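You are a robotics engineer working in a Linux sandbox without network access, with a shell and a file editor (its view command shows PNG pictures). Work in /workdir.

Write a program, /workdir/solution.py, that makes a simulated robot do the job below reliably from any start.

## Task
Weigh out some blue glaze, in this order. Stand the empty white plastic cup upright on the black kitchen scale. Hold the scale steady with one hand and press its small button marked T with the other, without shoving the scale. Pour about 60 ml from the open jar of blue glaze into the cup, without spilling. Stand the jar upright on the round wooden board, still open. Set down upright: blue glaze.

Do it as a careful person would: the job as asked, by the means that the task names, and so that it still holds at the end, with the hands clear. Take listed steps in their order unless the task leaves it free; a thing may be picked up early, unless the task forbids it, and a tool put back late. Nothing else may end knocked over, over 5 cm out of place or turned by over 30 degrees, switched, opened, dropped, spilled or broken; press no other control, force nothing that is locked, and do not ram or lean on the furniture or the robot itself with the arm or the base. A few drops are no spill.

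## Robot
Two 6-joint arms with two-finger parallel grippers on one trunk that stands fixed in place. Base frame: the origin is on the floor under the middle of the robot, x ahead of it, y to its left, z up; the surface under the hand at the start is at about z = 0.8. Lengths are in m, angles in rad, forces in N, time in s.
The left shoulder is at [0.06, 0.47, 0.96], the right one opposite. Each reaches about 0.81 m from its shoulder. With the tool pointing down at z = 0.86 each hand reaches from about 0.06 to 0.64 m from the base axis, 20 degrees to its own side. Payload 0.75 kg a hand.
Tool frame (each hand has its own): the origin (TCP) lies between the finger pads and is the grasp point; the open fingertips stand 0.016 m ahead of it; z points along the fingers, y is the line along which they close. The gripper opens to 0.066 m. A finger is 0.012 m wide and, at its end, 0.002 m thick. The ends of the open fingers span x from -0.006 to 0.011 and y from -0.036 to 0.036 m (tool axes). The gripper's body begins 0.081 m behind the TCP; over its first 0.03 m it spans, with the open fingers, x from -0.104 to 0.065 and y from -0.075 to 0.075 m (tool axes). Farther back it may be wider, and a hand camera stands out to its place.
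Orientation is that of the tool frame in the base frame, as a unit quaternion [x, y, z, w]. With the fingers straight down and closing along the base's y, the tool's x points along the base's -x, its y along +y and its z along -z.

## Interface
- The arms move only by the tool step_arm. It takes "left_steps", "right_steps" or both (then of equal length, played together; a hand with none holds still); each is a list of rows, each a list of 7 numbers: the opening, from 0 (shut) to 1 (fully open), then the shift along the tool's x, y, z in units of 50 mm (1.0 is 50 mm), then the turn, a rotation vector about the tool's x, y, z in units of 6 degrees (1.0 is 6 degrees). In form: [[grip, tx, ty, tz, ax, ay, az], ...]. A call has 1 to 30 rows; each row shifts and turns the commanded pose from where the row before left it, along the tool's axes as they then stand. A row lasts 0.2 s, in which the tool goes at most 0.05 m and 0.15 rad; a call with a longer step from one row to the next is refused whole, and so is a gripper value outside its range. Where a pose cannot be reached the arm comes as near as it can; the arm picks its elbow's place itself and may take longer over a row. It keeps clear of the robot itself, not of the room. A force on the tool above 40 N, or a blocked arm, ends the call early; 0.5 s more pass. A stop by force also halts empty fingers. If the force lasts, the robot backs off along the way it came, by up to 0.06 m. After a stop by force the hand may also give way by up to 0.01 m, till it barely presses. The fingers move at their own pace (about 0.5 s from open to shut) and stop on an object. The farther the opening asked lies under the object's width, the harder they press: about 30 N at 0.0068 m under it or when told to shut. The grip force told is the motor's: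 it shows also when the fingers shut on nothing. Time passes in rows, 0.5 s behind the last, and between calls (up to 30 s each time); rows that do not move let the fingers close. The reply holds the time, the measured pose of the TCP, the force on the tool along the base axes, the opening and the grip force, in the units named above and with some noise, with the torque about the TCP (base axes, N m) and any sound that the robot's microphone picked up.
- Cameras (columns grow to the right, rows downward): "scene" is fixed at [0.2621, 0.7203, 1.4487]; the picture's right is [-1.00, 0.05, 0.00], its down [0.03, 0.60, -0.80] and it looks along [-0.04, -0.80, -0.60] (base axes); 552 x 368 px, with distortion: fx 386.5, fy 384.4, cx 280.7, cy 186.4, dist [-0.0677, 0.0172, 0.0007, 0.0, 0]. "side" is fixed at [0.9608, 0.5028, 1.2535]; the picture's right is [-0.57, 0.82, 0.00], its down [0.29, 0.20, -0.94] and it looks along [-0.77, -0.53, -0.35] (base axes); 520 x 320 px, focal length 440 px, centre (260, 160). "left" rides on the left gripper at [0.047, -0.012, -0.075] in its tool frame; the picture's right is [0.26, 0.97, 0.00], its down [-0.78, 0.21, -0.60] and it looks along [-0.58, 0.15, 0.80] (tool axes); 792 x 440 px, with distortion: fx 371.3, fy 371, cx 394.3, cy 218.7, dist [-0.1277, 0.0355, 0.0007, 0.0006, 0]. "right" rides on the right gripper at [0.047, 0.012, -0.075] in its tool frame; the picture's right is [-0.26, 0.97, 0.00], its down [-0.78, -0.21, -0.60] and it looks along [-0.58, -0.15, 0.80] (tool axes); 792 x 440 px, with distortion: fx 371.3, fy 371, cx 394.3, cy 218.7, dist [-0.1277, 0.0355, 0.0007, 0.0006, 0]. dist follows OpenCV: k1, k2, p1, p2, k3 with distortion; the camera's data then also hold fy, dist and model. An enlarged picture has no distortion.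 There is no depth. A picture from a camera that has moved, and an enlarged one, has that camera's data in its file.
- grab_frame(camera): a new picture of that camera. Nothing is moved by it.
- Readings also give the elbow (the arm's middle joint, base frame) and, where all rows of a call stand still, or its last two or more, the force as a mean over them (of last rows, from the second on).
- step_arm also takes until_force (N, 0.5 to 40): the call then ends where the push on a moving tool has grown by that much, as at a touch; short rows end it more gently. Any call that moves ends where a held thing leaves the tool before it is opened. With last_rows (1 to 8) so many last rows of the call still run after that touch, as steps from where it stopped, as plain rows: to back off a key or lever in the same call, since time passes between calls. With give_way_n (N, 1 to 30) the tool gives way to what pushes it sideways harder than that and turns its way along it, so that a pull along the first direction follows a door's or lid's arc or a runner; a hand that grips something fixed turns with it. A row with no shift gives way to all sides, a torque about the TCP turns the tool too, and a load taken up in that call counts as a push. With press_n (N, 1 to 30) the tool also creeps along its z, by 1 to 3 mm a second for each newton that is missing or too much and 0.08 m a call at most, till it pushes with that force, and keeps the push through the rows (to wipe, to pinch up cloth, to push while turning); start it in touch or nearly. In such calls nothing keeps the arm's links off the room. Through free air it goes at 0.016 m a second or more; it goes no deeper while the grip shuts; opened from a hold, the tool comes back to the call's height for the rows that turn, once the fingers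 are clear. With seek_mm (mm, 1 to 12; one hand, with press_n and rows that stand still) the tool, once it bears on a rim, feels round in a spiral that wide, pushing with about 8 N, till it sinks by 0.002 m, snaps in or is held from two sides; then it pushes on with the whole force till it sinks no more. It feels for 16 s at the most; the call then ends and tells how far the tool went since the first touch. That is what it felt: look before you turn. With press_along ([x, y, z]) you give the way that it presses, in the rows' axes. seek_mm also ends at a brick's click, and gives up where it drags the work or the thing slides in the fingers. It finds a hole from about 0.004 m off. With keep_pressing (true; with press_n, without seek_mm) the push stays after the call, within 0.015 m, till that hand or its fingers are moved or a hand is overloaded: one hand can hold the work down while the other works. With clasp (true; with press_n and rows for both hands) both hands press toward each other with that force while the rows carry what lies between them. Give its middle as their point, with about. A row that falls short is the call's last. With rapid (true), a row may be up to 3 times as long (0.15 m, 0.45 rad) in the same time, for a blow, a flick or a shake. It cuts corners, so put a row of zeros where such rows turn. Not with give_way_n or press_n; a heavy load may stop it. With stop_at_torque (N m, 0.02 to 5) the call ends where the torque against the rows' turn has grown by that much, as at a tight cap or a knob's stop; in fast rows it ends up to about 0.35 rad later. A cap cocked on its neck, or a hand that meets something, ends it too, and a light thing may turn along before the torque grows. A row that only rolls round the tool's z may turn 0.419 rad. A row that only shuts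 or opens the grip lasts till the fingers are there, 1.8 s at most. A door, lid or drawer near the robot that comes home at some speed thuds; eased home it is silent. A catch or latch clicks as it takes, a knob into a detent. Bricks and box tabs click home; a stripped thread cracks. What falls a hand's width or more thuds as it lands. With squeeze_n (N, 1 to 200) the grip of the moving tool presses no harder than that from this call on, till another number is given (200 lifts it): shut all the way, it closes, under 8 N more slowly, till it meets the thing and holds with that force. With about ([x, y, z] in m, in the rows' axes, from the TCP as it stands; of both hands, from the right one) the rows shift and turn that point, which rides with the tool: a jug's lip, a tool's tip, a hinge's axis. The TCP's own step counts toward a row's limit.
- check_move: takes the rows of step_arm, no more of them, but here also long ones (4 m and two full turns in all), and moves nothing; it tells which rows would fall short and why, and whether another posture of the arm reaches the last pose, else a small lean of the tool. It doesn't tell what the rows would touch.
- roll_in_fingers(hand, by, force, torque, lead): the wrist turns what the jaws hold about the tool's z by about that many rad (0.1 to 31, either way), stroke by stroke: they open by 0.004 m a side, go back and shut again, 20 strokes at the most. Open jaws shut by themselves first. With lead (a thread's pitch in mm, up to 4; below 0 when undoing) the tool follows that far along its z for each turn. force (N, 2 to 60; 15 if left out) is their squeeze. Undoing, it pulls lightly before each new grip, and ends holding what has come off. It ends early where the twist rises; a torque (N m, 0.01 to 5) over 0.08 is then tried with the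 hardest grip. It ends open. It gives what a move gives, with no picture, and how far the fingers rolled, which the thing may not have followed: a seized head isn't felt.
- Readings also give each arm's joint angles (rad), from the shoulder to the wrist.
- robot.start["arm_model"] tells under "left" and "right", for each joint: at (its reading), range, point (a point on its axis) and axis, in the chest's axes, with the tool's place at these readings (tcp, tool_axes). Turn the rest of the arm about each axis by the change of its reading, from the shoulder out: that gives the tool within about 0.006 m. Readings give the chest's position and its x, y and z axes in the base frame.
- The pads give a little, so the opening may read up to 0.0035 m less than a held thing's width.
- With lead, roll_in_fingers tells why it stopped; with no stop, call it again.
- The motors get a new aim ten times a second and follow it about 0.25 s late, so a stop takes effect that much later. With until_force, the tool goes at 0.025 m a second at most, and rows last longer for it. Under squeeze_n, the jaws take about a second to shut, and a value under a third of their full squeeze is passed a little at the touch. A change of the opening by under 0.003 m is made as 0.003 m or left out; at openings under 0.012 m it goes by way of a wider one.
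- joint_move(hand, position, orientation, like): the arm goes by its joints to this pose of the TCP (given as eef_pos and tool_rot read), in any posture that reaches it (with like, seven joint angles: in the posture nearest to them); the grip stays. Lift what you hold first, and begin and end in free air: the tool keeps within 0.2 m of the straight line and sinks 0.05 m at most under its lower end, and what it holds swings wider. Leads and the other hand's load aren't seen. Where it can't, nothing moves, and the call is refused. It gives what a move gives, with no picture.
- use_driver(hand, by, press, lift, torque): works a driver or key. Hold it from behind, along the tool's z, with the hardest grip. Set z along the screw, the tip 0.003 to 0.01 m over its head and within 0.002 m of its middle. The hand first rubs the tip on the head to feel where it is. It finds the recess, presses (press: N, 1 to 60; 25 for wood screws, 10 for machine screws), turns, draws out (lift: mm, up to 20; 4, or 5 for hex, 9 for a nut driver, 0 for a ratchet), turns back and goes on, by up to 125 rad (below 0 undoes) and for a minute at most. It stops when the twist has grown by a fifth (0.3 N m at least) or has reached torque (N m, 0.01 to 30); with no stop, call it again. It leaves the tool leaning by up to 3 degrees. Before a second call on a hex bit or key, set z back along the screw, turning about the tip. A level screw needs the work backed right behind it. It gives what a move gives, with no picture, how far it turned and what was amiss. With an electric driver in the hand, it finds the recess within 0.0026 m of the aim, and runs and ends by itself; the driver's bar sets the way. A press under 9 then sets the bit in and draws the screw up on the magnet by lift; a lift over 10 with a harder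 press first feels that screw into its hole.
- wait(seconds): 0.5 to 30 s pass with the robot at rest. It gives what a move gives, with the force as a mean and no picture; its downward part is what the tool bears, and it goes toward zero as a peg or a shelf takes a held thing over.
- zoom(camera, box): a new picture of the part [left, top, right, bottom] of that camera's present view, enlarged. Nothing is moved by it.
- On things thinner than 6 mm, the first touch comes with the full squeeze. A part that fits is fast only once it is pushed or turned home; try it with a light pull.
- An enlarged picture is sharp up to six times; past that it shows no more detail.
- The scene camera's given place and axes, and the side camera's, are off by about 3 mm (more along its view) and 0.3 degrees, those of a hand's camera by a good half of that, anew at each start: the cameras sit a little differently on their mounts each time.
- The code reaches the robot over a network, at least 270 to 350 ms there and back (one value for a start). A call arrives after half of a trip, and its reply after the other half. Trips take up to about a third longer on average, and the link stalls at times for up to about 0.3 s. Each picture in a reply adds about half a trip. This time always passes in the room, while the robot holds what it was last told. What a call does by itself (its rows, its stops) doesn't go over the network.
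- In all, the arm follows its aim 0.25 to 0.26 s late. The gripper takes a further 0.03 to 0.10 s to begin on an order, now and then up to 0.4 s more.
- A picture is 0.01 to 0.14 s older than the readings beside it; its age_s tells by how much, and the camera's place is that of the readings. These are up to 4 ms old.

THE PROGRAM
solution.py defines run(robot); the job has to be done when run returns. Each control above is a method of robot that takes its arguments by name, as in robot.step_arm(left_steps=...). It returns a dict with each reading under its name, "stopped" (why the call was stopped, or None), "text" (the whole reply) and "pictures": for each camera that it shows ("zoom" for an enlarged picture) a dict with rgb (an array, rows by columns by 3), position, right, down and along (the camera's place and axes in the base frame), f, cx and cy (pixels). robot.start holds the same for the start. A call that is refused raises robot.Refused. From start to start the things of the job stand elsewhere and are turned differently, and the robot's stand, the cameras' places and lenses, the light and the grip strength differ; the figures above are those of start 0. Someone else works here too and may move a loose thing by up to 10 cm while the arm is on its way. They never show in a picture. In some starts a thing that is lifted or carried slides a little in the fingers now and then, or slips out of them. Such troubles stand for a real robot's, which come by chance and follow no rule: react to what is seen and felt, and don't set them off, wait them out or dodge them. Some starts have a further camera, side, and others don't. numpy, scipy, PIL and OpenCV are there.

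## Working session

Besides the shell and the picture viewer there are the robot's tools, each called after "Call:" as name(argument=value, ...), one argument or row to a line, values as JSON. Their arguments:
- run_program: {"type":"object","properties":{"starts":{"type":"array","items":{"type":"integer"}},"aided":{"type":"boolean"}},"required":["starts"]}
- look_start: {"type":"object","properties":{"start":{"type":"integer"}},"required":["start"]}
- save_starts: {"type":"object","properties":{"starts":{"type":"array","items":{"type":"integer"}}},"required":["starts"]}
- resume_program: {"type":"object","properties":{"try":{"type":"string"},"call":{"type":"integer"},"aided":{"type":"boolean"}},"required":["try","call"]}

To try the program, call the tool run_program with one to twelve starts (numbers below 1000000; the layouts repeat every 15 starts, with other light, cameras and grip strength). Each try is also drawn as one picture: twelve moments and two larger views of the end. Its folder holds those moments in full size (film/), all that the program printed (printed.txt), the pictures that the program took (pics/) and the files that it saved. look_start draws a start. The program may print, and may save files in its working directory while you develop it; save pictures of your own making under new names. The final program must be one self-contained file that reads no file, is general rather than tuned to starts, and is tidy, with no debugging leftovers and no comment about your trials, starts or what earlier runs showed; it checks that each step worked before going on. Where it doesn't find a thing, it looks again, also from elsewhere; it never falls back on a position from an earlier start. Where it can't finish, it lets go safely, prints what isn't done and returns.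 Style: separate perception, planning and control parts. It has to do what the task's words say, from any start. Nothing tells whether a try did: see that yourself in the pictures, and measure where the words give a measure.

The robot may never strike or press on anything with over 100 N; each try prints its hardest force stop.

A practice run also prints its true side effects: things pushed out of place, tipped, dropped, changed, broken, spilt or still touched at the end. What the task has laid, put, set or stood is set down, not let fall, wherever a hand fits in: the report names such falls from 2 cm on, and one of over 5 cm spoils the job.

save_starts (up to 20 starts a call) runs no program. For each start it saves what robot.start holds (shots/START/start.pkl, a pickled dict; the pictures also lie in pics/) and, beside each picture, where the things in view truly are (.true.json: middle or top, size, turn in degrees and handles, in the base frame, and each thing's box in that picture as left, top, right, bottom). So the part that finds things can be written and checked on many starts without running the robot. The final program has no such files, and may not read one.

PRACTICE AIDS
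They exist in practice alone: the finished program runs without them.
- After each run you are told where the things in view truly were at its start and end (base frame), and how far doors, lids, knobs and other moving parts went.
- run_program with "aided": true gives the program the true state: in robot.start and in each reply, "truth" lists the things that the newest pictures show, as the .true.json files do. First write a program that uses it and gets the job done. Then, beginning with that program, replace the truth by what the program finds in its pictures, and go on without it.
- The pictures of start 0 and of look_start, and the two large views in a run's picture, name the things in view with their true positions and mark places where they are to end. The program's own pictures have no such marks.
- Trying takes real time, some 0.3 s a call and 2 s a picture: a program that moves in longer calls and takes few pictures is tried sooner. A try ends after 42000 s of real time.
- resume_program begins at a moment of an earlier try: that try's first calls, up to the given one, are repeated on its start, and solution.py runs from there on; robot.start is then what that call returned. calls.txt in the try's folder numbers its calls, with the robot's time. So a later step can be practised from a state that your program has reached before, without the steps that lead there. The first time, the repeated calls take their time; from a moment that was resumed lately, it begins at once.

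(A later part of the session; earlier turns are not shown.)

```bash
cd /workdir; sed -n 1,420p src/b_perception.py
```

```text
# ======================================================================================
# Perception
# ======================================================================================

# Short pieces of a thing's edges in its own frame, running anticlockwise in the picture.
# polarity: 1 where it is brighter outside, -1 where darker, 0 where either may be;
# blur: how far off the seen edge may lie, in metres.
Edges = namedtuple("Edges", "points tangents polarity blur")


def pick(edges, which):
    return Edges(*(field[which] for field in edges))


def join(parts):
    return Edges(*map(np.concatenate, zip(*parts)))


def trace(loop, spacing, polarity, blur=0.0004):
    """Evenly spaced edge pieces along a closed polygon."""
    sides = np.roll(loop, -1, axis=0) - loop
    lengths = np.linalg.norm(sides, axis=1)
    starts = np.cumsum(lengths) - lengths
    ways = np.arange(spacing / 2, lengths.sum(), spacing)
    index = np.searchsorted(starts, ways, side="right") - 1
    tangents = unit(sides[index])
    points = loop[index] + tangents * (ways - starts[index])[:, None]
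    return Edges(points, tangents, np.full(len(ways), polarity), np.full(len(ways), blur))


def silhouette(hull, eye):
    """The points of a convex body that form its outline when seen from the eye."""
    along = unit(hull.mean(0) - eye)
    right = unit(np.cross(along, UP + 1e-3))
    local = (hull - eye) @ np.array([right, np.cross(right, along), along]).T
    flat = (1000 * local[:, :2] / np.maximum(local[:, 2:], 1e-3)).astype(np.float32)
    return hull[cv2.convexHull(flat, clockwise=False, returnPoints=False)[:, 0]]


def seen_through_mouth(edges, eye, radius):
    share = eye[2] / (eye[2] - edges.points[:, 2:])
    crossings = eye + share * (edges.points - eye)
    return pick(edges, np.linalg.norm(crossings[:, :2], axis=1) < radius)


def facing(edges, eye):
    outward = np.cross(edges.tangents, UP)
    return pick(edges, (outward * unit(eye - edges.points)).sum(1) > 0.2)


def edges_of(name, eye):
    """The edges that a thing shows to an eye, which is given in the thing's frame."""
    shape = SHAPES[name]
    outline = trace(silhouette(shape.hull, eye), 0.004 if name in VESSELS else 0.007, 0)
    on_floor = outline.points[:, 2] < 0.005 - shape.height
    outline.blur[on_floor] = 0.0015
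    if name == "board":
        return outline
    if name == "scale":
        return join([outline, trace(DISPLAY_OUTLINE, 0.003, -1, 0.0002)])
    parts = [pick(outline, outline.points[:, 2] < -0.004)]
    if name == "cup":
        floor = trace(ring(0.030, -0.072), 0.005, 1, 0.0015)
        parts += [trace(ring(0.039, 0), 0.003, 0, 0.0008), seen_through_mouth(floor, eye, 0.035)]
    else:
        neck = trace(ring(0.0295, -0.019), 0.004, 1, 0.0006)
        parts += [trace(ring(0.0322, 0), 0.005, 0), trace(ring(0.0295, 0), 0.004, 1),
                  seen_through_mouth(neck, eye, 0.027),
                  facing(trace(ring(0.0340, -0.0135), 0.004, -1), eye),
                  facing(trace(ring(0.0345, -0.0167), 0.004, 1), eye)]
    return join(parts)


class View:
    """One picture with the data of its camera."""

    def __init__(self, camera, picture):
        self.camera = camera
        self.rgb = np.asarray(picture["rgb"], np.float32)
        self.size = np.array(self.rgb.shape[1::-1])
        self.pose = frame_of(picture["position"], [picture[k] for k in ("right", "down", "along")])
        self.focal = np.array([picture["f"], picture.get("fy", picture["f"])])
        self.centre = np.array([picture["cx"], picture["cy"]])
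        self.distortion = np.array(picture.get("dist", np.zeros(5)), float)
        self.free = None
        self._slopes = {}

    def pixels(self, points):
        """Where points of the camera's frame appear."""
        x, y = np.moveaxis(points[..., :2] / np.maximum(points[..., 2:], 1e-3), -1, 0)
        k1, k2, p1, p2, k3 = self.distortion
        r2 = np.minimum(x * x + y * y, 4)
        gain = 1 + r2 * (k1 + r2 * (k2 + r2 * k3))
        bent = np.stack([x * gain + 2 * p1 * x * y + p2 * (r2 + 2 * x * x),
                         y * gain + 2 * p2 * x * y + p1 * (r2 + 2 * y * y)], axis=-1)
        return bent * self.focal + self.centre

    def project(self, edges, in_camera):
        """Pixels of the edge pieces, and their outward normals in the picture."""
        pixels = self.pixels(carry(in_camera, edges.points))
        ahead = self.pixels(carry(in_camera, edges.points + 1e-4 * edges.tangents))
        return pixels, unit((ahead - pixels)[..., ::-1] * [-1, 1])

    def inside(self, pixels, border=4):
        return ((pixels > border) & (pixels < self.size - 1 - border)).all(-1)

    def mask_out(self, pose, spheres):
        """Note which parts of the table are behind the spheres."""
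        cells = np.stack(np.meshgrid(*(np.arange(1.5, n, 4) for n in self.size)), axis=-1)
        matrix = np.c_[np.diag([*self.focal, 0])[:, :2], [*self.centre, 1]]
        flat = cv2.undistortPoints(cells.reshape(-1, 1, 2), matrix, self.distortion)[:, 0]
        rays = np.c_[flat, np.ones(len(flat))] @ pose[:3, :3].T
        ranges = (pose[2, 3] - TABLE) / np.maximum(-rays[:, 2:], 0.1)
        covered = hidden(place(pose), place(pose) + rays * ranges, spheres)
        self.free = ~covered.reshape(cells.shape[:2])

    def visible(self, pixels):
        cells = np.clip(pixels, 0, self.size - 5).astype(int) // 4
        return self.inside(pixels) & self.free[cells[..., 1], cells[..., 0]]

    def blue_share(self, outline):
        """How much of what lies within these pixels is blue."""
        within = np.zeros(self.rgb.shape[:2], np.uint8)
        cv2.fillConvexPoly(within, cv2.convexHull(outline.astype(np.int32)), 1)
        red, _, blue = self.rgb[within > 0].T
        return np.sum(blue + 15 > 1.28 * (red + 15)) / max(len(red), 1)

    def grey(self, name):
        return np.exp(np.log(self.rgb + 20) @ np.float32(SHAPES[name].colour))

    def slopes(self, name, blur):
        """Direction of the brightness slope at each pixel: length 1 at clear edges, else less."""
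        blur = 0.8 * 1.3 ** round(np.log(max(blur / 0.8, 1)) / np.log(1.3))
        if (name, blur) not in self._slopes:
            smooth = cv2.GaussianBlur(np.log(self.grey(name)), (0, 0), blur)
            slope = np.dstack(np.gradient(smooth)[::-1])
            strength = np.linalg.norm(slope, axis=2, keepdims=True)
            floor = max(SHAPES[name].faintest / (2.5 * blur), np.median(strength[::4, ::4]))
            self._slopes[name, blur] = slope / np.hypot(strength, floor)
        return self._slopes[name, blur]

    def agreement(self, name, edges, pixels, normals, blur):
        """For each edge piece: near 1 if the picture has such an edge there, 0 if unseen."""
        cells = np.clip(pixels + 0.5, 0, self.size - 1).astype(int)
        slope = self.slopes(name, blur)[cells[..., 1], cells[..., 0]]
        across = (slope * normals).sum(-1)
        either = 2 * across ** 2 - (slope ** 2).sum(-1)
        signed = either.clip(0) * np.sign(across) * edges.polarity
        return np.where(edges.polarity == 0, either, signed) * self.visible(pixels)

    def nearest_edges(self, name, polarity, pixels, normals, window):
        """Distance along each normal to the picture's edge, and whether there is one."""
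        steps = np.arange(-window, window + 0.01, 0.5)
        beside = np.multiply.outer([-1.5, 0, 1.5], normals[:, ::-1] * [1, -1])
        spots = (pixels + beside)[:, :, None] + steps[:, None] * normals[:, None]
        grey = cv2.GaussianBlur(self.grey(name), (0, 0), 0.7)
        profiles = map_coordinates(grey, [spots[..., 1], spots[..., 0]], order=1, mode="nearest")
        profiles = profiles.mean(0)
        slope = np.gradient(profiles, 0.5, axis=1)
        slope = np.where(polarity[:, None] == 0, np.abs(slope), slope * polarity[:, None])
        peaks = np.zeros_like(slope)
        peaks[:, 1:-1] = slope[:, 1:-1] * (slope[:, 1:-1] > np.maximum(slope[:, :-2], slope[:, 2:]))
        best = (np.sqrt(peaks.clip(0)) * np.exp(-0.5 * (steps / window) ** 2)).argmax(1).clip(1)
        before, peak, after = (slope[np.arange(len(best)), best + k] for k in (-1, 0, 1))
        fine = 0.25 * (after - before) / np.maximum(2 * peak - before - after, 1e-6)
        clear = peaks[np.arange(len(best)), best] > SHAPES[name].faintest * profiles.mean(1) / 5
        return steps[best] + fine.clip(-0.25, 0.25), clear


def read_display(view, in_camera):
    """The grams that the scale shows, from 0 to 99, or None where they cannot be read."""
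    cells = np.array([[[".-+#".index(c) for c in digit] for digit in line.split()]
                      for line in DIGITS.strip().splitlines()], np.float32)
    glyphs = [cv2.resize(cells[:, digit], None, fx=3, fy=3) for digit in range(10)]
    across, up = np.meshgrid(np.arange(-14.5, 15), -np.arange(-20.5, 21))
    window = np.stack([across, up, 0 * up], axis=-1) * DIGIT_CELL / 3 + DISPLAY + NUMBER_MIDDLE
    grey = view.grey("scale")

    def ink_at(slot):
        pixels = view.pixels(carry(in_camera, window + [slot * DIGIT_PITCH, 0, 0]))
        patch = map_coordinates(grey, [pixels[..., 1], pixels[..., 0]], order=1)
        return -cv2.GaussianBlur(patch, (0, 0), 1)

    def digit_at(slot):
        ink = ink_at(slot)
        fits = [cv2.matchTemplate(ink, glyph, cv2.TM_CCOEFF_NORMED).max() for glyph in glyphs]
        second, best = np.sort(fits)[-2:]
        return int(np.argmax(fits)) if best > 0.82 and 1 - second > 1.5 * (1 - best) else None

    tens, ones = digit_at(-0.5), digit_at(0.5)
    if tens and ones is not None:
        return 10 * tens + ones
    blank_before = ink_at(-1)[8:-8, 8:-8].std() < 0.3 * ink_at(0).std()
    return digit_at(0) if blank_before else None


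class Tracker:
    """Kalman filter over the errors of arms and cameras and the poses of the things.

    It is fed by fitting the things' edges to pictures. A held thing rides on its hand.
    """

    JOINT_ERROR = np.array([2.0, 1.2, 1.5, 4.0, 2.5, 3.5]) * DEG
    JOINT_PLAY = np.array([0.12, 0.15, 0.2, 0.3, 0.3, 0.3]) * DEG
    HAND_MOUNT = np.array([0.002] * 3 + [0.2 * DEG] * 3)
    FIXED_MOUNT = np.array([0.003, 0.003, 0.006] + [0.3 * DEG] * 3)
    JUST_FOUND = np.array([0.008, 0.008, 0.0005, 0.002, 0.002, 4 * DEG])
    NUDGED = np.array([0.0008, 0.0008, 0, 0, 0, 0.2 * DEG])
    GRIPPED = np.array([0.0015, 0.0015, 0.0015, 1.5 * DEG, 1.5 * DEG, 1.5 * DEG])
    SLID = np.array([0.0015, 0.0002, 0.002, 0.3 * DEG, 3 * DEG, 0.5 * DEG])
    # Scores of a fit. A held thing is partly hidden and cannot be far off, so less will do.
    PLAUSIBLE, CONVINCING_IF_HELD, CONVINCING, SURE, BEYOND_DOUBT = 0.2, 0.36, 0.47, 0.5, 0.7

    def __init__(self, arms, fixed_cameras):
        self.arms = arms
        errors = {camera: self.FIXED_MOUNT for camera in fixed_cameras}
        for side in SIDES:
            errors.update({side: self.HAND_MOUNT, side + " joints": self.JOINT_ERROR,
                           side + " play": self.JOINT_PLAY})
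        errors.update({name: np.zeros(6) for name in SHAPES})
        self.part = {key: slice(6 * k, 6 * k + 6) for k, key in enumerate(errors)}
        self.state = np.zeros(6 * len(errors))
        self.covariance = np.diag(np.concatenate(list(errors.values())) ** 2)
        self.anchor, self.holder = {}, {}
        self.cup_is_empty = True
        self.last_looked = {side: arms[side].angles for side in SIDES}
        self.random = np.random.default_rng(0)

    # ---- present estimates; a stack of states gives a stack of poses

    def _get(self, key, state):
        return (self.state if state is None else state)[..., self.part[key]]

    def _correction(self, key, state):
        values = self._get(key, state)
        return frame(values[..., :3], values[..., 3:])

    def offsets(self, side, state=None):
        """True joint angles less their readings."""
        return self._get(side + " joints", state) + self._get(side + " play", state)

    def angles(self, side, state=None):
        return self.arms[side].angles + self.offsets(side, state)

    def tool(self, side, state=None):
        return self.arms[side].kinematics.pose(self.angles(side, state))

    def spheres(self, side):
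        return self.arms[side].kinematics.spheres(self.angles(side), self.arms[side].gap)

    def camera(self, name, told, state=None):
        """True pose of a camera whose pose is told as given."""
        if name in SIDES:
            told = self.tool(name, state) @ np.linalg.inv(self.arms[name].pose) @ told
        return told @ self._correction(name, state)

    def thing(self, name, state=None):
        if name in self.holder:
            return self.tool(self.holder[name], state) @ self.in_hand(name, state)
        return self.anchor[name] @ self._correction(name, state)

    def in_hand(self, name, state=None):
        return self._correction(name, state) @ self.anchor[name]

    def grip_on(self, name):
        """The tool's pose in the frame of the vessel that it holds."""
        return np.linalg.inv(self.in_hand(name))

    def vessels(self, ignore=()):
        """The spheres of the known vessels."""
        names = [name for name in VESSELS if name in self.anchor and name not in ignore]
        return np.vstack([NO_SPHERES] + [vessel_spheres(name, self.thing(name)) for name in names])

    def blockers(self, camera):
        """The arms' spheres as they stand in a camera's way, with a margin."""
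        parts = [grown(np.delete(self.spheres(side), CAMERA_SPHERE, axis=0), 0.0015)
                 if side == camera else grown(self.spheres(side), 0.006) for side in SIDES]
        return np.vstack(parts)

    def unhidden(self, name, eye, points):
        """Which points of a thing are not behind one of the other vessels."""
        return ~hidden(eye, points, grown(self.vessels([name]), 0.002))

    # ---- changes that are known without looking

    def _restart(self, name, anchor, spread):
        self.anchor[name] = anchor
        part = self.part[name]
        self.state[part] = self.covariance[part, :] = self.covariance[:, part] = 0
        self._loosen(name, spread)

    def _loosen(self, key, spread):
        self.covariance[self.part[key], self.part[key]] += np.diag(np.square(spread))

    def stands_at(self, name, pose):
        self.holder.pop(name, None)
        self._restart(name, pose, self.JUST_FOUND)

    def picked_up(self, name, side, pose):
        self._restart(name, np.linalg.inv(self.tool(side)) @ pose, self.GRIPPED)
        self.holder[name] = side

    def let_go(self, name):
        """The thing is taken to stand upright under where it was held."""
        foot = foot_of(name, self.thing(name))
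        self.stands_at(name, standing(name, foot, floor=self.floor_at(foot)))

    def doubt(self, name, times=1):
        """Allow for a thing having slid in the fingers, or having been nudged."""
        self._loosen(name, times * (self.SLID if name in self.holder else self.NUDGED))

    def held_by(self, side):
        return next((name for name, holder in self.holder.items() if holder == side), None)

    def _let_time_pass(self, names):
        """Forget an arm's play as far as it has moved, and let the things have shifted."""
        for side in SIDES:
            angles, part = self.arms[side].angles, self.part[side + " play"]
            kept = np.exp(-0.1 - np.linalg.norm(angles - self.last_looked[side]) / 0.6)
            self.last_looked[side] = angles
            self.state[part] *= kept
            self.covariance[part, :] *= kept
            self.covariance[:, part] *= kept
            self._loosen(side + " play", self.JOINT_PLAY * np.sqrt(1 - kept ** 2))
        for name in names:
            self.doubt(name)

    # ---- fitting edges to a picture

    def in_camera(self, view, name, state=None):
        return np.linalg.inv(self.camera(view.camera, view.pose, state)) @ self.thing(name, state)

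    def _showing(self, view, name, state):
        """The edges that the thing should show in the view, their share of all, pixels a metre."""
        in_camera = self.in_camera(view, name, state)
        edges = edges_of(name, place(np.linalg.inv(in_camera)))
        eye = place(self.camera(view.camera, view.pose, state))
        shown = (view.visible(view.pixels(carry(in_camera, edges.points)))
                 & self.unhidden(name, eye, carry(self.thing(name, state), edges.points)))
        return pick(edges, shown), shown.mean(), view.focal[0] / max(in_camera[2, 3], 0.05)

    def score(self, view, name, state):
        """How well the picture bears out the thing's pose; None if too little of it shows."""
        edges, share, scale = self._showing(view, name, state)
        if share < 0.2 and len(edges.points) < 30:
            return None
        pixels, normals = view.project(edges, self.in_camera(view, name, state))
        agreement = view.agreement(name, edges, pixels, normals, 0.0008 * scale)
        weights = (normals @ heading(np.arange(6) * np.pi / 6)[:, :2].T) ** 4
        by_direction = agreement @ weights / (weights.sum(0) + 1)
        return (by_direction.mean() + by_direction.min()) / 2

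    def _align_roughly(self, view, names, state):
        """Sample the plausible states, ever more narrowly, for the one that fits best."""
        values, vectors = np.linalg.eigh(self.covariance)
        root = vectors * np.sqrt(values.clip(0))
        shown = {name: self._showing(view, name, state)[0] for name in names}
        shown = {name: pick(edges, slice(None, None, 2)) for name, edges in shown.items()}
        centres, width = np.zeros((1, len(state))), 1.2
        for count in (5000, 1500, 1000, 600, 600, 600, 600):
            draws = centres[np.arange(count) % len(centres)]
            draws[len(centres):] += width * self.random.normal(size=draws.shape)[len(centres):]
            states = state + draws @ root.T
            spread, total = [], 0
            projected = {name: view.project(edges, self.in_camera(view, name, states))
                         for name, edges in shown.items() if len(edges.points)}
            if not projected:
                return state
            for pixels, _ in projected.values():
                spread.append(np.median(np.abs(pixels[::len(centres)] - pixels[0]).max(-1)))
            if max(spread) < 2:
                break
            for name, (pixels, normals) in projected.items():
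                blur = np.clip(max(spread) / 5, 1.5, 7)
                total = total + view.agreement(name, shown[name], pixels, normals, blur).sum(-1)
            centres, width = draws[np.argsort(-total)[:12]], width * 0.45
        return state + centres[0] @ root.T

    def _fit(self, view, names):
        """State and covariance after the picture, by an iterated robust Kalman update."""
        state, covariance = self._align_roughly(view, names, self.state), self.covariance
        step, identity = 1e-5, np.eye(len(state))
        for window in (6, 4, 3, 2, 2):
            information, pull = np.zeros_like(identity), np.zeros(len(state))
            for name in names:
                edges, _, scale = self._showing(view, name, state)
                if len(edges.points) < 10:
                    continue
                in_camera = self.in_camera(view, name, np.vstack([state, state + step * identity]))
                pixels, normals = view.project(edges, in_camera[0])
                moved = view.pixels(carry(in_camera[1:], edges.points))
                jacobian = ((moved - pixels) * normals).sum(-1).T / step
                distance, clear = view.nearest_edges(name, edges.polarity, pixels, normals,
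                                                     round(window * max(1, scale / 1500)))
                noise = np.hypot(0.4, edges.blur * scale)
                weight = clear / (noise ** 2 + (2 * distance / window) ** 2 * 2) / 6
                information += jacobian.T @ (weight[:, None] * jacobian)
                pull += jacobian.T @ (weight * (distance + jacobian @ (state - self.state)))
            covariance = np.linalg.solve(identity + self.covariance @ information, self.covariance)
            state = self.state + covariance @ pull
        return state, (covariance + covariance.T) / 2

    def observe(self, view, names):
        """Refine the estimates by a picture. Returns the things that it shows where expected."""
        self._let_time_pass(names)
        names = [name for name in names if self.score(view, name, self.state) is not None]
        needed = {name: self.CONVINCING_IF_HELD if name in self.holder else self.CONVINCING
                  for name in names}
        while names:
            state, covariance = self._fit(view, names)
            merit = {name: max(self.score(view, name, each) or 0 for each in (state, self.state))
                     - needed[name] for name in names}
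            worst = min(names, key=merit.get)
            if merit[worst] > 0:
                self.state, self.covariance = state, covariance
                break
            names.remove(worst)
        return names
```

```bash
cd /workdir; sed -n 420,614p src/b_perception.py; cat src/d_control.py
```

```text
        return names

    # ---- searching

    def _candidates(self, view, name, area, floor):
        """Poses in an area at which the picture looks most like the thing, best first."""
        camera = self.camera(view.camera, view.pose)
        step = 0.005 if name in VESSELS else 0.008
        tile = np.array([[x, y, 0] for x in range(-6, 6) for y in range(-6, 6)]) * step
        middles = itertools.product(*(np.arange(low + 6 * step, high + 6 * step, 12 * step)
                                      for low, high in area.T))
        yaws = np.arange(0, np.pi, 6 * DEG) if name == "scale" else [0.0]
        found = []
        for middle, yaw in itertools.product(middles, yaws):
            in_camera = np.linalg.inv(camera) @ standing(name, middle, yaw, floor)
            scale = view.focal[0] / max(in_camera[2, 3], 0.05)
            if not view.inside(view.pixels(place(in_camera)), -0.1 * scale):
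                continue
            edges = edges_of(name, place(np.linalg.inv(in_camera)))
            if name == "scale":
                edges = pick(edges, np.flatnonzero(edges.polarity == 0)[::2])
            points = carry(in_camera, edges.points) + (tile @ camera[:3, :3])[:, None]
            pixels, normals = view.pixels(points), view.project(edges, in_camera)[1]
            total = view.agreement(name, edges, pixels, normals, 0.45 * step * scale).sum(-1)
            merit = total / (0.75 * view.visible(pixels).sum(-1) + 0.25 * len(edges.points))
            merit[(middle + tile[:, :2] > area[1]).any(-1)] = 0
            found.append((merit.max(), middle + tile[merit.argmax(), :2], yaw))
        best = []
        for _, position, yaw in sorted(found, key=lambda entry: -entry[0]):
            if all(np.linalg.norm(position - other) > 0.015 for other, _ in best):
                best.append((position, yaw))
        ends = (0, np.pi) if name == "scale" else (0,)
        return [standing(name, position, yaw + end, floor)
                for position, yaw in best[:4] for end in ends]

    def _floors(self, name, area):
        """The heights at which a thing may stand in an area, each with its part of the area."""
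        floors = [(TABLE, area)]
        for support in SUPPORTS if name in VESSELS else ():
            if support in self.anchor:
                middle = place(self.thing(support))[:2]
                low, high = np.maximum(area[0], middle - 0.11), np.minimum(area[1], middle + 0.11)
                floors.append((TABLE + SHAPES[support].height, np.array([low, high])))
        return floors

    def floor_at(self, point):
        """The height of the scale, the board or the table under a point."""
        return TABLE + sum(SHAPES[name].height for name in SUPPORTS
                           if name in self.anchor and lies_over(name, self.thing(name), point))

    def is_over(self, name, support):
        """Whether a vessel is well within the room on the scale or the board."""
        local = place(np.linalg.inv(self.thing(support)) @ self.thing(name)) - SUPPORTS[support]
        return np.linalg.norm(local[:2]) < 0.045

    def _is_possible(self, view, name):
        """A vessel stands on what is under it, is not the other one, and has the right colour."""
        if name not in VESSELS:
            return True
        foot = foot_of(name, self.thing(name))
        others = [foot_of(other, self.thing(other))
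                  for other in VESSELS if other != name and other in self.anchor]
        outline = view.pixels(carry(self.in_camera(view, name), SHAPES[name].hull))
        blue = view.blue_share(outline) > 0.012
        return (abs(foot[2] - self.floor_at(foot)) < 0.004
                and all(np.linalg.norm(foot - other) > 0.06 for other in others)
                and (blue if name == "jar" else not (blue and self.cup_is_empty)))

    def memory(self):
        return self.state.copy(), self.covariance.copy(), dict(self.anchor)

    def recall(self, memory):
        self.state, self.covariance, self.anchor = (item.copy() for item in memory)

    def guesses(self, view, name, area):
        """Where in an area a picture seems to show a standing thing, as memories, best first."""
        before, found = self.memory(), []
        for floor, part in self._floors(name, area):
            for pose in self._candidates(view, name, part, floor):
                self.stands_at(name, pose)
                self.state, self.covariance = self._fit(view, [name])
                score = self.score(view, name, self.state) or 0
                if score > self.PLAUSIBLE and self._is_possible(view, name):
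                    found.append((score, self.memory()))
                self.recall(before)
        return [memory for _, memory in sorted(found, key=lambda entry: -entry[0])]

    def settle_ends(self, view):
        """The scale's outline is the same both ways round: keep the way that its display fits."""
        before, scores = self.memory(), []
        both_ways = self.thing("scale") @ spin(2, np.array([0, np.pi]))
        for pose in both_ways:
            self.stands_at("scale", pose)
            scores.append(self.score(view, "scale", self._fit(view, ["scale"])[0]) or 0)
            self.recall(before)
        if scores[1] > max(scores[0] + 0.1, self.SURE):
            self.stands_at("scale", both_ways[1])


class Eyes:
    """Takes the pictures and keeps the tracker up to date with them."""

    def __init__(self, robot, arms):
        self.robot, self.arms = robot, arms
        self.lenses = {camera: View(camera, picture)
                       for camera, picture in robot.start["pictures"].items()}
        self.fixed = [camera for camera in self.lenses if camera not in SIDES]
        self.mounts = {side: np.linalg.inv(arms[side].pose) @ self.lenses[side].pose
                       for side in SIDES}
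        self.tracker = Tracker(arms, self.fixed)

    def _pose(self, camera):
        if camera in SIDES:
            return self.tracker.camera(camera, self.arms[camera].pose @ self.mounts[camera])
        return self.tracker.camera(camera, self.lenses[camera].pose)

    def share_in_view(self, camera, pose, points, blockers):
        """How many of the points a camera at this pose would see."""
        lens = self.lenses[camera]
        inside = lens.inside(lens.pixels(carry(np.linalg.inv(pose), points)), border=12)
        return (inside & ~hidden(place(pose), points, blockers)).mean(-1)

    def _in_view(self, camera, name, points):
        """The share of these points of a thing that a camera sees as it stands."""
        pose, points = self._pose(camera), carry(self.tracker.thing(name), points)
        unhidden = self.tracker.unhidden(name, place(pose), points)
        if not unhidden.any():
            return 0
        blockers = self.tracker.blockers(camera)
        return unhidden.mean() * self.share_in_view(camera, pose, points[unhidden], blockers)

    def _view(self, camera, picture):
        view = View(camera, picture)
        view.mask_out(self.tracker.camera(camera, view.pose), self.tracker.blockers(camera))
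        return view

    def _whole(self, camera):
        return self._view(camera, self.robot.grab_frame(camera=camera)["pictures"][camera])

    def _enlarged(self, camera, name, points):
        """A picture of the part of a camera's view that holds these points of a thing."""
        lens = self.lenses[camera]
        in_camera = np.linalg.inv(self._pose(camera)) @ self.tracker.thing(name)
        pixels = lens.pixels(carry(in_camera, points)).clip(0, lens.size)
        share = ((np.ptp(pixels, axis=0) * 0.6 + 8) / lens.size).max()
        half = lens.size * np.clip(share, 0.085, 0.5)
        middle = np.clip((pixels.min(0) + pixels.max(0)) / 2, half, lens.size - half)
        box = [int(round(edge)) for edge in (*(middle - half), *(middle + half))]
        return self._view(camera, self.robot.zoom(camera=camera, box=box)["pictures"]["zoom"])

    def _refine(self, view):
        """Refine all that a picture shows. Returns the things that are where expected."""
        held = self.tracker.held_by(view.camera)
        return self.tracker.observe(view, [name for name in self.tracker.anchor if name != held])

    def studies_scale(self, side):
        """Whether a hand's camera that has all of the scale in view makes it out."""
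        view = self._whole(side)
        self.tracker.settle_ends(view)
        return "scale" in self._refine(view)

    def confirms(self, camera, name):
        """Whether a camera shows a thing where it is expected."""
        eye = place(np.linalg.inv(self.tracker.thing(name)) @ self._pose(camera))
        seen = self._in_view(camera, name, edges_of(name, eye).points)
        if seen < 0.15 or name == self.tracker.held_by(camera):
            return False
        if camera in SIDES:
            return name in self._refine(self._whole(camera))
        view = self._enlarged(camera, name, SHAPES[name].hull)
        return name in self.tracker.observe(view, [name])

    def search(self, camera, name, area):
        """Look for a thing all over an area, and compare the finds in enlarged pictures."""
        tracker = self.tracker
        best, best_score = tracker.memory(), tracker.SURE
        for guess in tracker.guesses(self._whole(camera), name, area)[:6]:
            tracker.recall(guess)
            view = self._enlarged(camera, name, SHAPES[name].hull)
            score = tracker.observe(view, [name]) and tracker.score(view, name, tracker.state)
            if score and score > best_score:
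                best, best_score = tracker.memory(), score
            if best_score > tracker.BEYOND_DOUBT:
                break
        tracker.recall(best)
        return best_score > tracker.SURE

    def grams(self, camera):
        """What the scale shows, or None if this camera cannot read it."""
        if self._in_view(camera, "scale", DISPLAY_OUTLINE) < 0.9:
            return None
        view = self._enlarged(camera, "scale", DISPLAY + ring(0.04, 0))
        if not self.tracker.observe(view, ["scale"]):
            return None
        return read_display(view, self.tracker.in_camera(view, "scale"))


# ======================================================================================
# Control
# ======================================================================================


class Arm:
    """An arm's last readings, and what it was last told."""

    def __init__(self, start, side):
        self.side, self.kinematics = side, Kinematics(start, side)
        self.read(start)
        self.command, self.opening = self.angles, min(self.gap / FULL_GAP, 1.0)
        self.droop = np.zeros(6)

    def read(self, reply):
        self.angles = self.kinematics.from_readings(reply[self.side + "_joint angles"])
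        self.pose = self.kinematics.pose(self.angles)
        self.gap = reply[self.side + "_finger_gap"]
        self.is_shut = self.gap < 0.001
        self.lift = reply[self.side + "_wrist_force"][2]


class Controller:
    """Moves the arms along true joint angles, allowing for their errors and their friction."""

    LAG = np.array([0.12, 0.75, 0.4, 0.25, 0.2, 0.2]) * DEG
    ROW_SHIFT, ROW_TURN, MOST_ROWS = 0.028, 0.10, 30
    FEELING_STEP, FEELING_DEPTH = 0.0025, 0.012

    def __init__(self, robot, arms, tracker):
        self.robot, self.arms, self.tracker = robot, arms, tracker
        self.clicked = False

    def _take(self, reply):
        for arm in self.arms.values():
            arm.read(reply)
        self.clicked = "click" in reply["text"]

    def _send(self, side, rows, **options):
        reply = self.robot.step_arm(**{side + "_steps": np.round(rows, 5).tolist()}, **options)
        self._take(reply)
        if reply["stopped"] or "out of reach" in reply["text"]:
            self.arms[side].command = self.arms[side].angles
            raise Trouble(f"the {side} arm fell short ({reply['stopped'] or 'out of reach'})")

    def _play(self, side, wanted):
        """One call through these joint readings.

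        A joint's aim leads it by its droop, which is learnt, and by its lag in the way it turns.
        """
        arm = self.arms[side]
        before, lead = arm.angles, arm.command - arm.angles
        lag = self.LAG * (1.3 if self.tracker.held_by(side) == "jar" else 1)
        low, high = np.minimum(arm.droop - lag, lead), np.maximum(arm.droop + lag, lead)
        commands = [arm.command]
        for angles, change in zip(wanted, np.diff(wanted, axis=0, prepend=arm.angles[None])):
            lead = np.clip(lead + 6 * change, low, high)
            commands.append(angles + lead)
        poses = arm.kinematics.pose(np.array(commands))
        steps = np.linalg.inv(poses[:-1]) @ poses[1:]
        openings = np.full(len(steps), arm.opening)
        self._send(side, np.c_[openings, place(steps) / 0.05, turn_of(steps) / (6 * DEG)])
        arm.command = commands[-1]
        pulled = 1.0 * (lead == high) - (lead == low)
        turned = (pulled != 0) & (np.abs(arm.angles - before) > 0.2 * DEG)
        droop = np.clip(arm.command - arm.angles - pulled * lag, -2 * DEG, 2 * DEG)
        arm.droop += 0.5 * turned * (droop - arm.droop)

    def follow(self, side, way, pace=1.0):
        """Go along a way of true joint angles, in legs that start and end gently."""
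        kinematics, way = self.arms[side].kinematics, way - self.tracker.offsets(side)
        poses = kinematics.pose(way)
        steps = np.linalg.inv(poses[:-1]) @ poses[1:]
        lengths = np.maximum(np.linalg.norm(place(steps), axis=1) / self.ROW_SHIFT,
                             np.linalg.norm(turn_of(steps), axis=1) / self.ROW_TURN)
        marks = np.r_[0, np.cumsum(lengths / pace + 1e-6)]
        legs = int(np.ceil(marks[-1] * 1.3 / self.MOST_ROWS))
        count = int(np.ceil(marks[-1] * 1.3 / legs))
        shares = np.arange(1, count + 1) / count
        shares += 0.6 * shares * (1 - shares) * (2 * shares - 1)
        for leg in range(legs):
            at = (leg + shares) * marks[-1] / legs
            self._play(side, np.transpose([np.interp(at, marks, joint) for joint in way.T]))

    def reach(self, side, goal, pace=0.4, tolerance=0.0015):
        """Go straight to a pose, and correct what is left over."""
        kinematics = self.arms[side].kinematics
        for _ in range(3):
            way = kinematics.solve(blend(self.tracker.tool(side), goal, np.linspace(0, 1, 12)))
            if np.linalg.norm(place(kinematics.pose(way[-1]) - goal)) > tolerance:
                raise Trouble(f"the {side} arm does not reach that far")
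            if np.abs(np.diff(way, axis=0)).max() > 0.4:
                raise Trouble(f"the {side} arm cannot go straight on")
            self.follow(side, way, pace)
            if np.linalg.norm(place(self.tracker.tool(side) - goal)) < tolerance:
                break

    def rise(self, side, height, pace=0.4):
        self.reach(side, raised(self.tracker.tool(side), height), pace, np.inf)

    def touch(self, side, pose, force):
        """Lower the hand in small steps till it bears on what is expected at this pose.

        Returns False if it gets too far beyond that without the force growing or a click.
        """
        arm = self.arms[side]
        self.reach(side, raised(pose, 0.012), pace=0.25)
        self.rise(side, -0.005, pace=0.15)
        free = arm.lift
        for _ in range(24):
            self.rise(side, -self.FEELING_STEP)
            if arm.lift - free > force or self.clicked:
                return True
            if self.tracker.tool(side)[2, 3] < pose[2, 3] - self.FEELING_DEPTH:
                break
        return False

    def grip(self, side, gap, **options):
        arm = self.arms[side]
        if options or arm.opening != gap / FULL_GAP:
            arm.opening = gap / FULL_GAP
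            self._send(side, [[arm.opening, 0, 0, 0, 0, 0, 0]], **options)

    def wait(self, seconds):
        self._take(self.robot.wait(seconds=seconds))
```

```bash
cd /workdir; cat src/c_planning.py
```

```text
# ======================================================================================
# Planning
# ======================================================================================

UPSIDE_DOWN = spin(0, np.pi)
HOVER = 0.07
PINCH_GAP = 0.03


def pinch(name, flipped, lean):
    """The tool's pose in a vessel's frame when it pinches the wall at -x, across from the lip."""
    inward = {"cup": -6 * DEG, "jar": 12 * DEG}[name]
    return (frame([-SHAPES[name].rim, 0, -0.002]) @ spin(1, inward) @ spin(0, lean)
            @ spin(2, np.pi / 2 + np.pi * flipped) @ UPSIDE_DOWN @ frame([-0.004, 0, 0]))


def pouring(cup, azimuth, tilt):
    """The jar's pose when it leans this way with its lip as low over the cup as is safe.

    The lip is held past the cup's middle, as a thin stream clings to the jar's neck.
    """
    jar, spare, ahead = SHAPES["jar"], 0.009, 0.006
    bulge, to_rim = jar.radius - jar.rim, SHAPES["cup"].radius + ahead
    wall_clear = (bulge + spare + to_rim * np.cos(tilt)) / np.maximum(np.sin(tilt), 0.1)
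    foot_clear = jar.height * np.cos(tilt) + bulge * np.sin(tilt) + 0.015
    height = np.maximum(np.minimum(wall_clear, foot_clear), 0.032)
    lip = place(cup) + np.multiply.outer(height, UP) + ahead * heading(azimuth)
    return frame(lip) @ spin(2, azimuth) @ spin(1, tilt) @ frame([-jar.rim, 0, 0])


def from_above(poses):
    """Each pose, after the one that hovers over it."""
    return np.stack([raised(poses, HOVER), poses], axis=-3)


def barrier(distance, tight):
    """A cost that is 1 where a distance is tight, and grows steeply below that."""
    return (tight / np.maximum(distance, tight / 30)) ** 2


def travel(angles, others):
    """The cost of going from one posture to another."""
    return 0.08 * np.abs(angles - others).max(-1)


def cheapest(costs, what, limit=6):
    if not costs.min() < limit:
        raise NoWay(f"found no safe way to {what}")
    return np.unravel_index(costs.argmin(), costs.shape)


class Planner:
    """Chooses poses and ways that keep within the joints' range and clear of everything."""

    POUR_TILTS = np.array([0, 20, 30, 45, 60, 78]) * DEG
    AZIMUTHS = all_round(24)
    # Other things lie at the back of the table: distances ahead, and the heights to keep there.
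    SKYLINE = [0.44, 0.54, 0.6], TABLE + np.array([0.04, 0.1, 0.2])

    def __init__(self, arms, eyes):
        self.arms, self.eyes, self.tracker = arms, eyes, eyes.tracker

    # ---- costs

    def _obstacles(self, side, ignore=()):
        """The trunk, the other arm and the vessels that this hand does not hold, as spheres."""
        trunk = with_radius(np.outer(np.linspace(TABLE, 1.4, 9), UP), 0.06)
        other_arm = grown(self.tracker.spheres(OTHER[side]), 0.012)
        vessels = self.tracker.vessels([*ignore, self.tracker.held_by(side)])
        return np.vstack([trunk, other_arm, vessels])

    def _strain(self, side, angles, gap, obstacles, load=None):
        """How awkward postures are; a load is given as spheres in the tool frame."""
        kinematics = self.arms[side].kinematics
        low, high = kinematics.limits.T
        bends = np.minimum(kinematics.bend(angles) - 0.4, angles[..., 4] - 0.05)
        room = np.minimum(np.minimum(angles - low, high - angles).min(-1), bends)
        spheres = kinematics.spheres(angles, gap)
        x, _, z, radius = np.moveaxis(spheres[..., FINGER_SPHERES:, :], -1, 0)
        intrusion = (np.interp(x + radius, *self.SKYLINE) - z + radius).max(-1).clip(0)
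        if load is not None:
            carried = with_radius(carry(kinematics.pose(angles), load[:, :3]), load[:, 3])
            spheres = np.concatenate([spheres, carried], axis=-2)
        return (barrier(room, 0.1) + barrier(apart(spheres, obstacles), 0.007)
                + barrier((z - radius).min(-1) - TABLE - 0.02, 0.01) + 12 * intrusion)

    def _rate(self, side, poses, gap, obstacles):
        """First joint angles and cost of each row of poses that a hand is to go through."""
        angles = self.arms[side].kinematics.solve(poses)
        jumps = np.abs(np.diff(angles, axis=-2)).max((-2, -1), initial=0)
        costs = self._strain(side, angles, gap, obstacles).max(-1) + barrier(2 - jumps, 0.4)
        return angles[..., 0, :], costs

    # ---- ways

    def _empty_ways(self, side, stops):
        """Ways by the joints, directly or by way of the resting posture."""
        kinematics = self.arms[side].kinematics
        start, lifted, over, goal = stops
        rise = kinematics.solve(blend(start, lifted, np.linspace(0, 1, 8)))
        sink = kinematics.solve(blend(over, goal, np.linspace(0, 1, 8)))
        rest = kinematics.solve(self.resting(side))
        for middle in ((rise[-1] + sink[0]) / 2, rest, np.r_[rest[:3], sink[0, 3:]]):
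            yield np.vstack([rise, np.linspace(rise[-1], middle, 14),
                             np.linspace(middle, sink[0], 14), sink])

    def _loaded_ways(self, side, name, stops):
        """Ways on which a held vessel stays upright, turning either way round."""
        start, lifted, over, goal = (stop @ self.tracker.in_hand(name) for stop in stops)
        shares = np.linspace(0, 1, 28)
        for extra in (0, 2 * np.pi, -2 * np.pi):
            poses = np.vstack([blend(start, lifted, np.linspace(0, 1, 8)),
                               blend(lifted, over, shares) @ spin(2, extra * shares),
                               blend(over, goal, np.linspace(0, 1, 8))])
            yield self.arms[side].kinematics.solve(poses @ self.tracker.grip_on(name))

    def route(self, side, goal):
        """Joint angles along a free way to a pose, no higher than need be."""
        start, name = self.tracker.tool(side), self.tracker.held_by(side)
        ways = []
        for level in TABLE + np.array([0.125, 0.16, 0.2, 0.25, 0.32]):
            lifted, over = (raised(pose, max(0, level - pose[2, 3])) for pose in (start, goal))
            stops = start, lifted, over, goal
            ways += self._loaded_ways(side, name, stops) if name else self._empty_ways(side, stops)
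        ways = np.array(ways)
        load = vessel_spheres(name, self.tracker.in_hand(name)) if name else None
        strain = self._strain(side, ways, self.arms[side].gap, self._obstacles(side), load)
        steps = np.abs(np.diff(ways, axis=1)).max(-1)
        heights = place(self.arms[side].kinematics.pose(ways))[..., 2]
        sag = (heights[:, [7, -8]].min(-1) - heights[:, 7:-7].min(-1) - 0.01).clip(0)
        costs = (strain.max(-1) - strain[:, [0, -1]].max(-1) + 0.1 * steps.sum(-1)
                 + 20 * sag + 20 * (steps.max(-1) > 0.5))
        return ways[cheapest(costs, f"move the {side} arm")]

    @staticmethod
    def resting(side):
        outward = 1 if side == "left" else -1
        return (frame([0.24, 0.36 * outward, TABLE + 0.28]) @ spin(2, np.pi - 0.6 * outward)
                @ UPSIDE_DOWN)

    # ---- looking

    def viewpoint(self, side, targets, seen_from=(), ignore=(), coming=NO_SPHERES):
        """A pose from which a hand's camera sees the targets, unlike the postures given.

        It keeps clear of the spheres that are coming, and looks past them.
        """
        azimuth, zenith, distance, roll, nod = grid(
            all_round(10), np.array([8, 25, 40, 52]) * DEG, [0.3, 0.38], all_round(8),
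            [0, 14 * DEG])
        cameras = (frame(targets.mean(0)) @ spin(2, azimuth) @ spin(1, zenith)
                   @ raised(UPSIDE_DOWN, distance) @ spin(2, roll) @ spin(0, -nod))
        poses = cameras @ np.linalg.inv(self.eyes.mounts[side])
        kinematics = self.arms[side].kinematics
        angles = kinematics.solve(poses)
        keep = ((poses[:, 2, 3] > TABLE + 0.16)
                & (self._strain(side, angles, FULL_GAP, NO_SPHERES) < 2))
        if not keep.any():
            raise NoWay(f"the {side} arm has no place to look from")
        cameras, poses, angles = cameras[keep], poses[keep], angles[keep]
        own = np.delete(kinematics.spheres(angles, FULL_GAP), CAMERA_SPHERE, axis=1)
        others = np.vstack([self._obstacles(side, ignore), coming])
        blockers = np.concatenate([own, np.tile(others, (len(own), 1, 1))], axis=1)
        seen = self.eyes.share_in_view(side, cameras, targets, grown(blockers, 0.004))
        costs = (self._strain(side, angles, FULL_GAP, grown(others, 0.015)) + 4 * (1 - seen)
                 + 0.6 * zenith[keep] ** 2 + travel(angles, self.tracker.angles(side)))
        for posture in seen_from:
            differences = (angles - posture) * [2, 2, 2, 2, 2, 0.7]
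            costs += 1.5 * np.exp(-(differences ** 2).sum(1) / 2)
        return poses[cheapest(costs, f"look with the {side} hand")]

    # ---- handling the vessels

    def _rate_spots(self, side, name, support, grip):
        """Poses of a vessel in the frame of the scale or the board; joint angles; costs."""
        shifts = SUPPORTS[support] + np.vstack([np.zeros(3), ring(0.03, 0, 8)])
        shift, yaw = grid(np.arange(len(shifts)), self.AZIMUTHS)
        spots = raised(frame(shifts[shift]) @ spin(2, yaw), SHAPES[name].height)
        vessels = self.tracker.thing(support) @ spots
        angles, costs = self._rate(side, from_above(vessels @ grip), PINCH_GAP,
                                   self._obstacles(side, [name]))
        room = apart(vessel_spheres(name, vessels), self.tracker.vessels([name]))
        return spots, angles, costs + barrier(room, 0.007) + 0.4 * (shift > 0)

    def _rate_pours(self, side, grip):
        azimuths, tilts = np.meshgrid(self.AZIMUTHS, self.POUR_TILTS, indexing="ij")
        jars = pouring(self.tracker.thing("cup"), azimuths, tilts)
        return self._rate(side, jars @ grip, 0.003, self._obstacles(side, ["jar"]))

    def grasp(self, name, support, to_pour):
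        """The hand, the turn of the vessel's frame and the grip that suit all that follows."""
        sides = [side for side in SIDES if not self.tracker.held_by(side)]
        grips = list(itertools.product(sides, (0, 1), np.array([0, 18, -18, 34, -34]) * DEG))
        costs = []
        for side, flipped, lean in grips:
            grip = pinch(name, flipped, lean)
            poses = from_above(self.tracker.thing(name) @ spin(2, self.AZIMUTHS) @ grip)
            angles, cost = self._rate(side, poses, PINCH_GAP, self._obstacles(side, [name]))
            cost += 3 * lean ** 2 + 0.5 * travel(angles, self.tracker.angles(side))
            if cost.min() < 6:
                stations = [self._rate_spots(side, name, support, grip)[1:]]
                stations += [self._rate_pours(side, grip)] if to_pour else []
                for later, later_cost in stations:
                    cost += (later_cost + travel(angles[:, None], later)).min(-1)
            costs.append(cost)
        which, azimuth = cheapest(np.array(costs), f"take the {name}", limit=9)
        side, flipped, lean = grips[which]
        return side, spin(2, self.AZIMUTHS[azimuth]), pinch(name, flipped, lean)

    def spot(self, name, support):
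        """Where in the support's frame the held vessel is best stood."""
        side = self.tracker.holder[name]
        spots, angles, costs = self._rate_spots(side, name, support, self.tracker.grip_on(name))
        costs += travel(angles, self.tracker.angles(side))
        return spots[cheapest(costs, f"set down the {name}")]

    def pour(self):
        """The best way to tip the held jar, and the spheres that it and its arm then sweep."""
        side, grip = self.tracker.holder["jar"], self.tracker.grip_on("jar")
        kinematics = self.arms[side].kinematics
        angles, costs = self._rate_pours(side, grip)
        azimuth = self.AZIMUTHS[cheapest(costs + travel(angles, self.tracker.angles(side)), "pour")]
        jars = pouring(self.tracker.thing("cup"), azimuth, self.POUR_TILTS)
        arm = kinematics.spheres(kinematics.solve(jars @ grip), 0.003)
        return azimuth, np.concatenate([arm, vessel_spheres("jar", jars)], axis=1).reshape(-1, 4)

    # ---- taring

    def _fingertip_options(self, side, spot, easy_lean):
        """The best poses, in the scale's frame, for shut fingers on a spot; costs; spheres."""
        scale, kinematics = self.tracker.thing("scale"), self.arms[side].kinematics
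        leans = np.vstack([np.zeros(3)] + [ring(lean * DEG, 0, 10) for lean in (13, 26, 39)])
        lean, yaw = grid(np.arange(len(leans)), all_round(12))
        local = frame(spot, leans[lean]) @ spin(2, yaw) @ UPSIDE_DOWN @ frame(-FINGERTIP)
        poses = from_above(scale @ local)
        angles, costs = self._rate(side, poses, 0, self.tracker.vessels())
        near = raised(scale @ local, 0.025)
        fingers = kinematics.spheres(kinematics.solve(near), 0)[:, :FINGER_SPHERES]
        display = carry(scale, DISPLAY + ring(0.015, 0, 12))
        seen = self.eyes.share_in_view(side, near @ self.eyes.mounts[side], display, fingers)
        costs += (0.4 * (leans[lean] ** 2).sum(-1) / easy_lean ** 2 + 0.5 * (1 - seen)
                  + 0.5 * travel(angles, self.tracker.angles(side)))
        best = np.argsort(costs)[:120]
        spheres = kinematics.spheres(kinematics.solve(poses[best]), 0)
        hand_and_forearm = spheres[..., FINGER_SPHERES - 1:-5, :].reshape(len(best), -1, 4)
        return local[best], costs[best], hand_and_forearm

    def tare(self):
        """The hand that steadies the scale, and in the scale's frame its pose and the other's."""
        options, costs = [], []
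        for side in SIDES:
            holds, hold_costs, holders = self._fingertip_options(side, STEADY_SPOT, 35 * DEG)
            presses, press_costs, pressers = self._fingertip_options(OTHER[side], BUTTON, 22 * DEG)
            gaps = np.array([apart(holder, pressers) for holder in holders])
            options.append((holds, presses))
            costs.append(hold_costs[:, None] + press_costs + barrier(gaps, 0.018))
        which, hold, press = cheapest(np.array(costs), "reach the scale with both hands", limit=9)
        return SIDES[which], options[which][0][hold], options[which][1][press]
```

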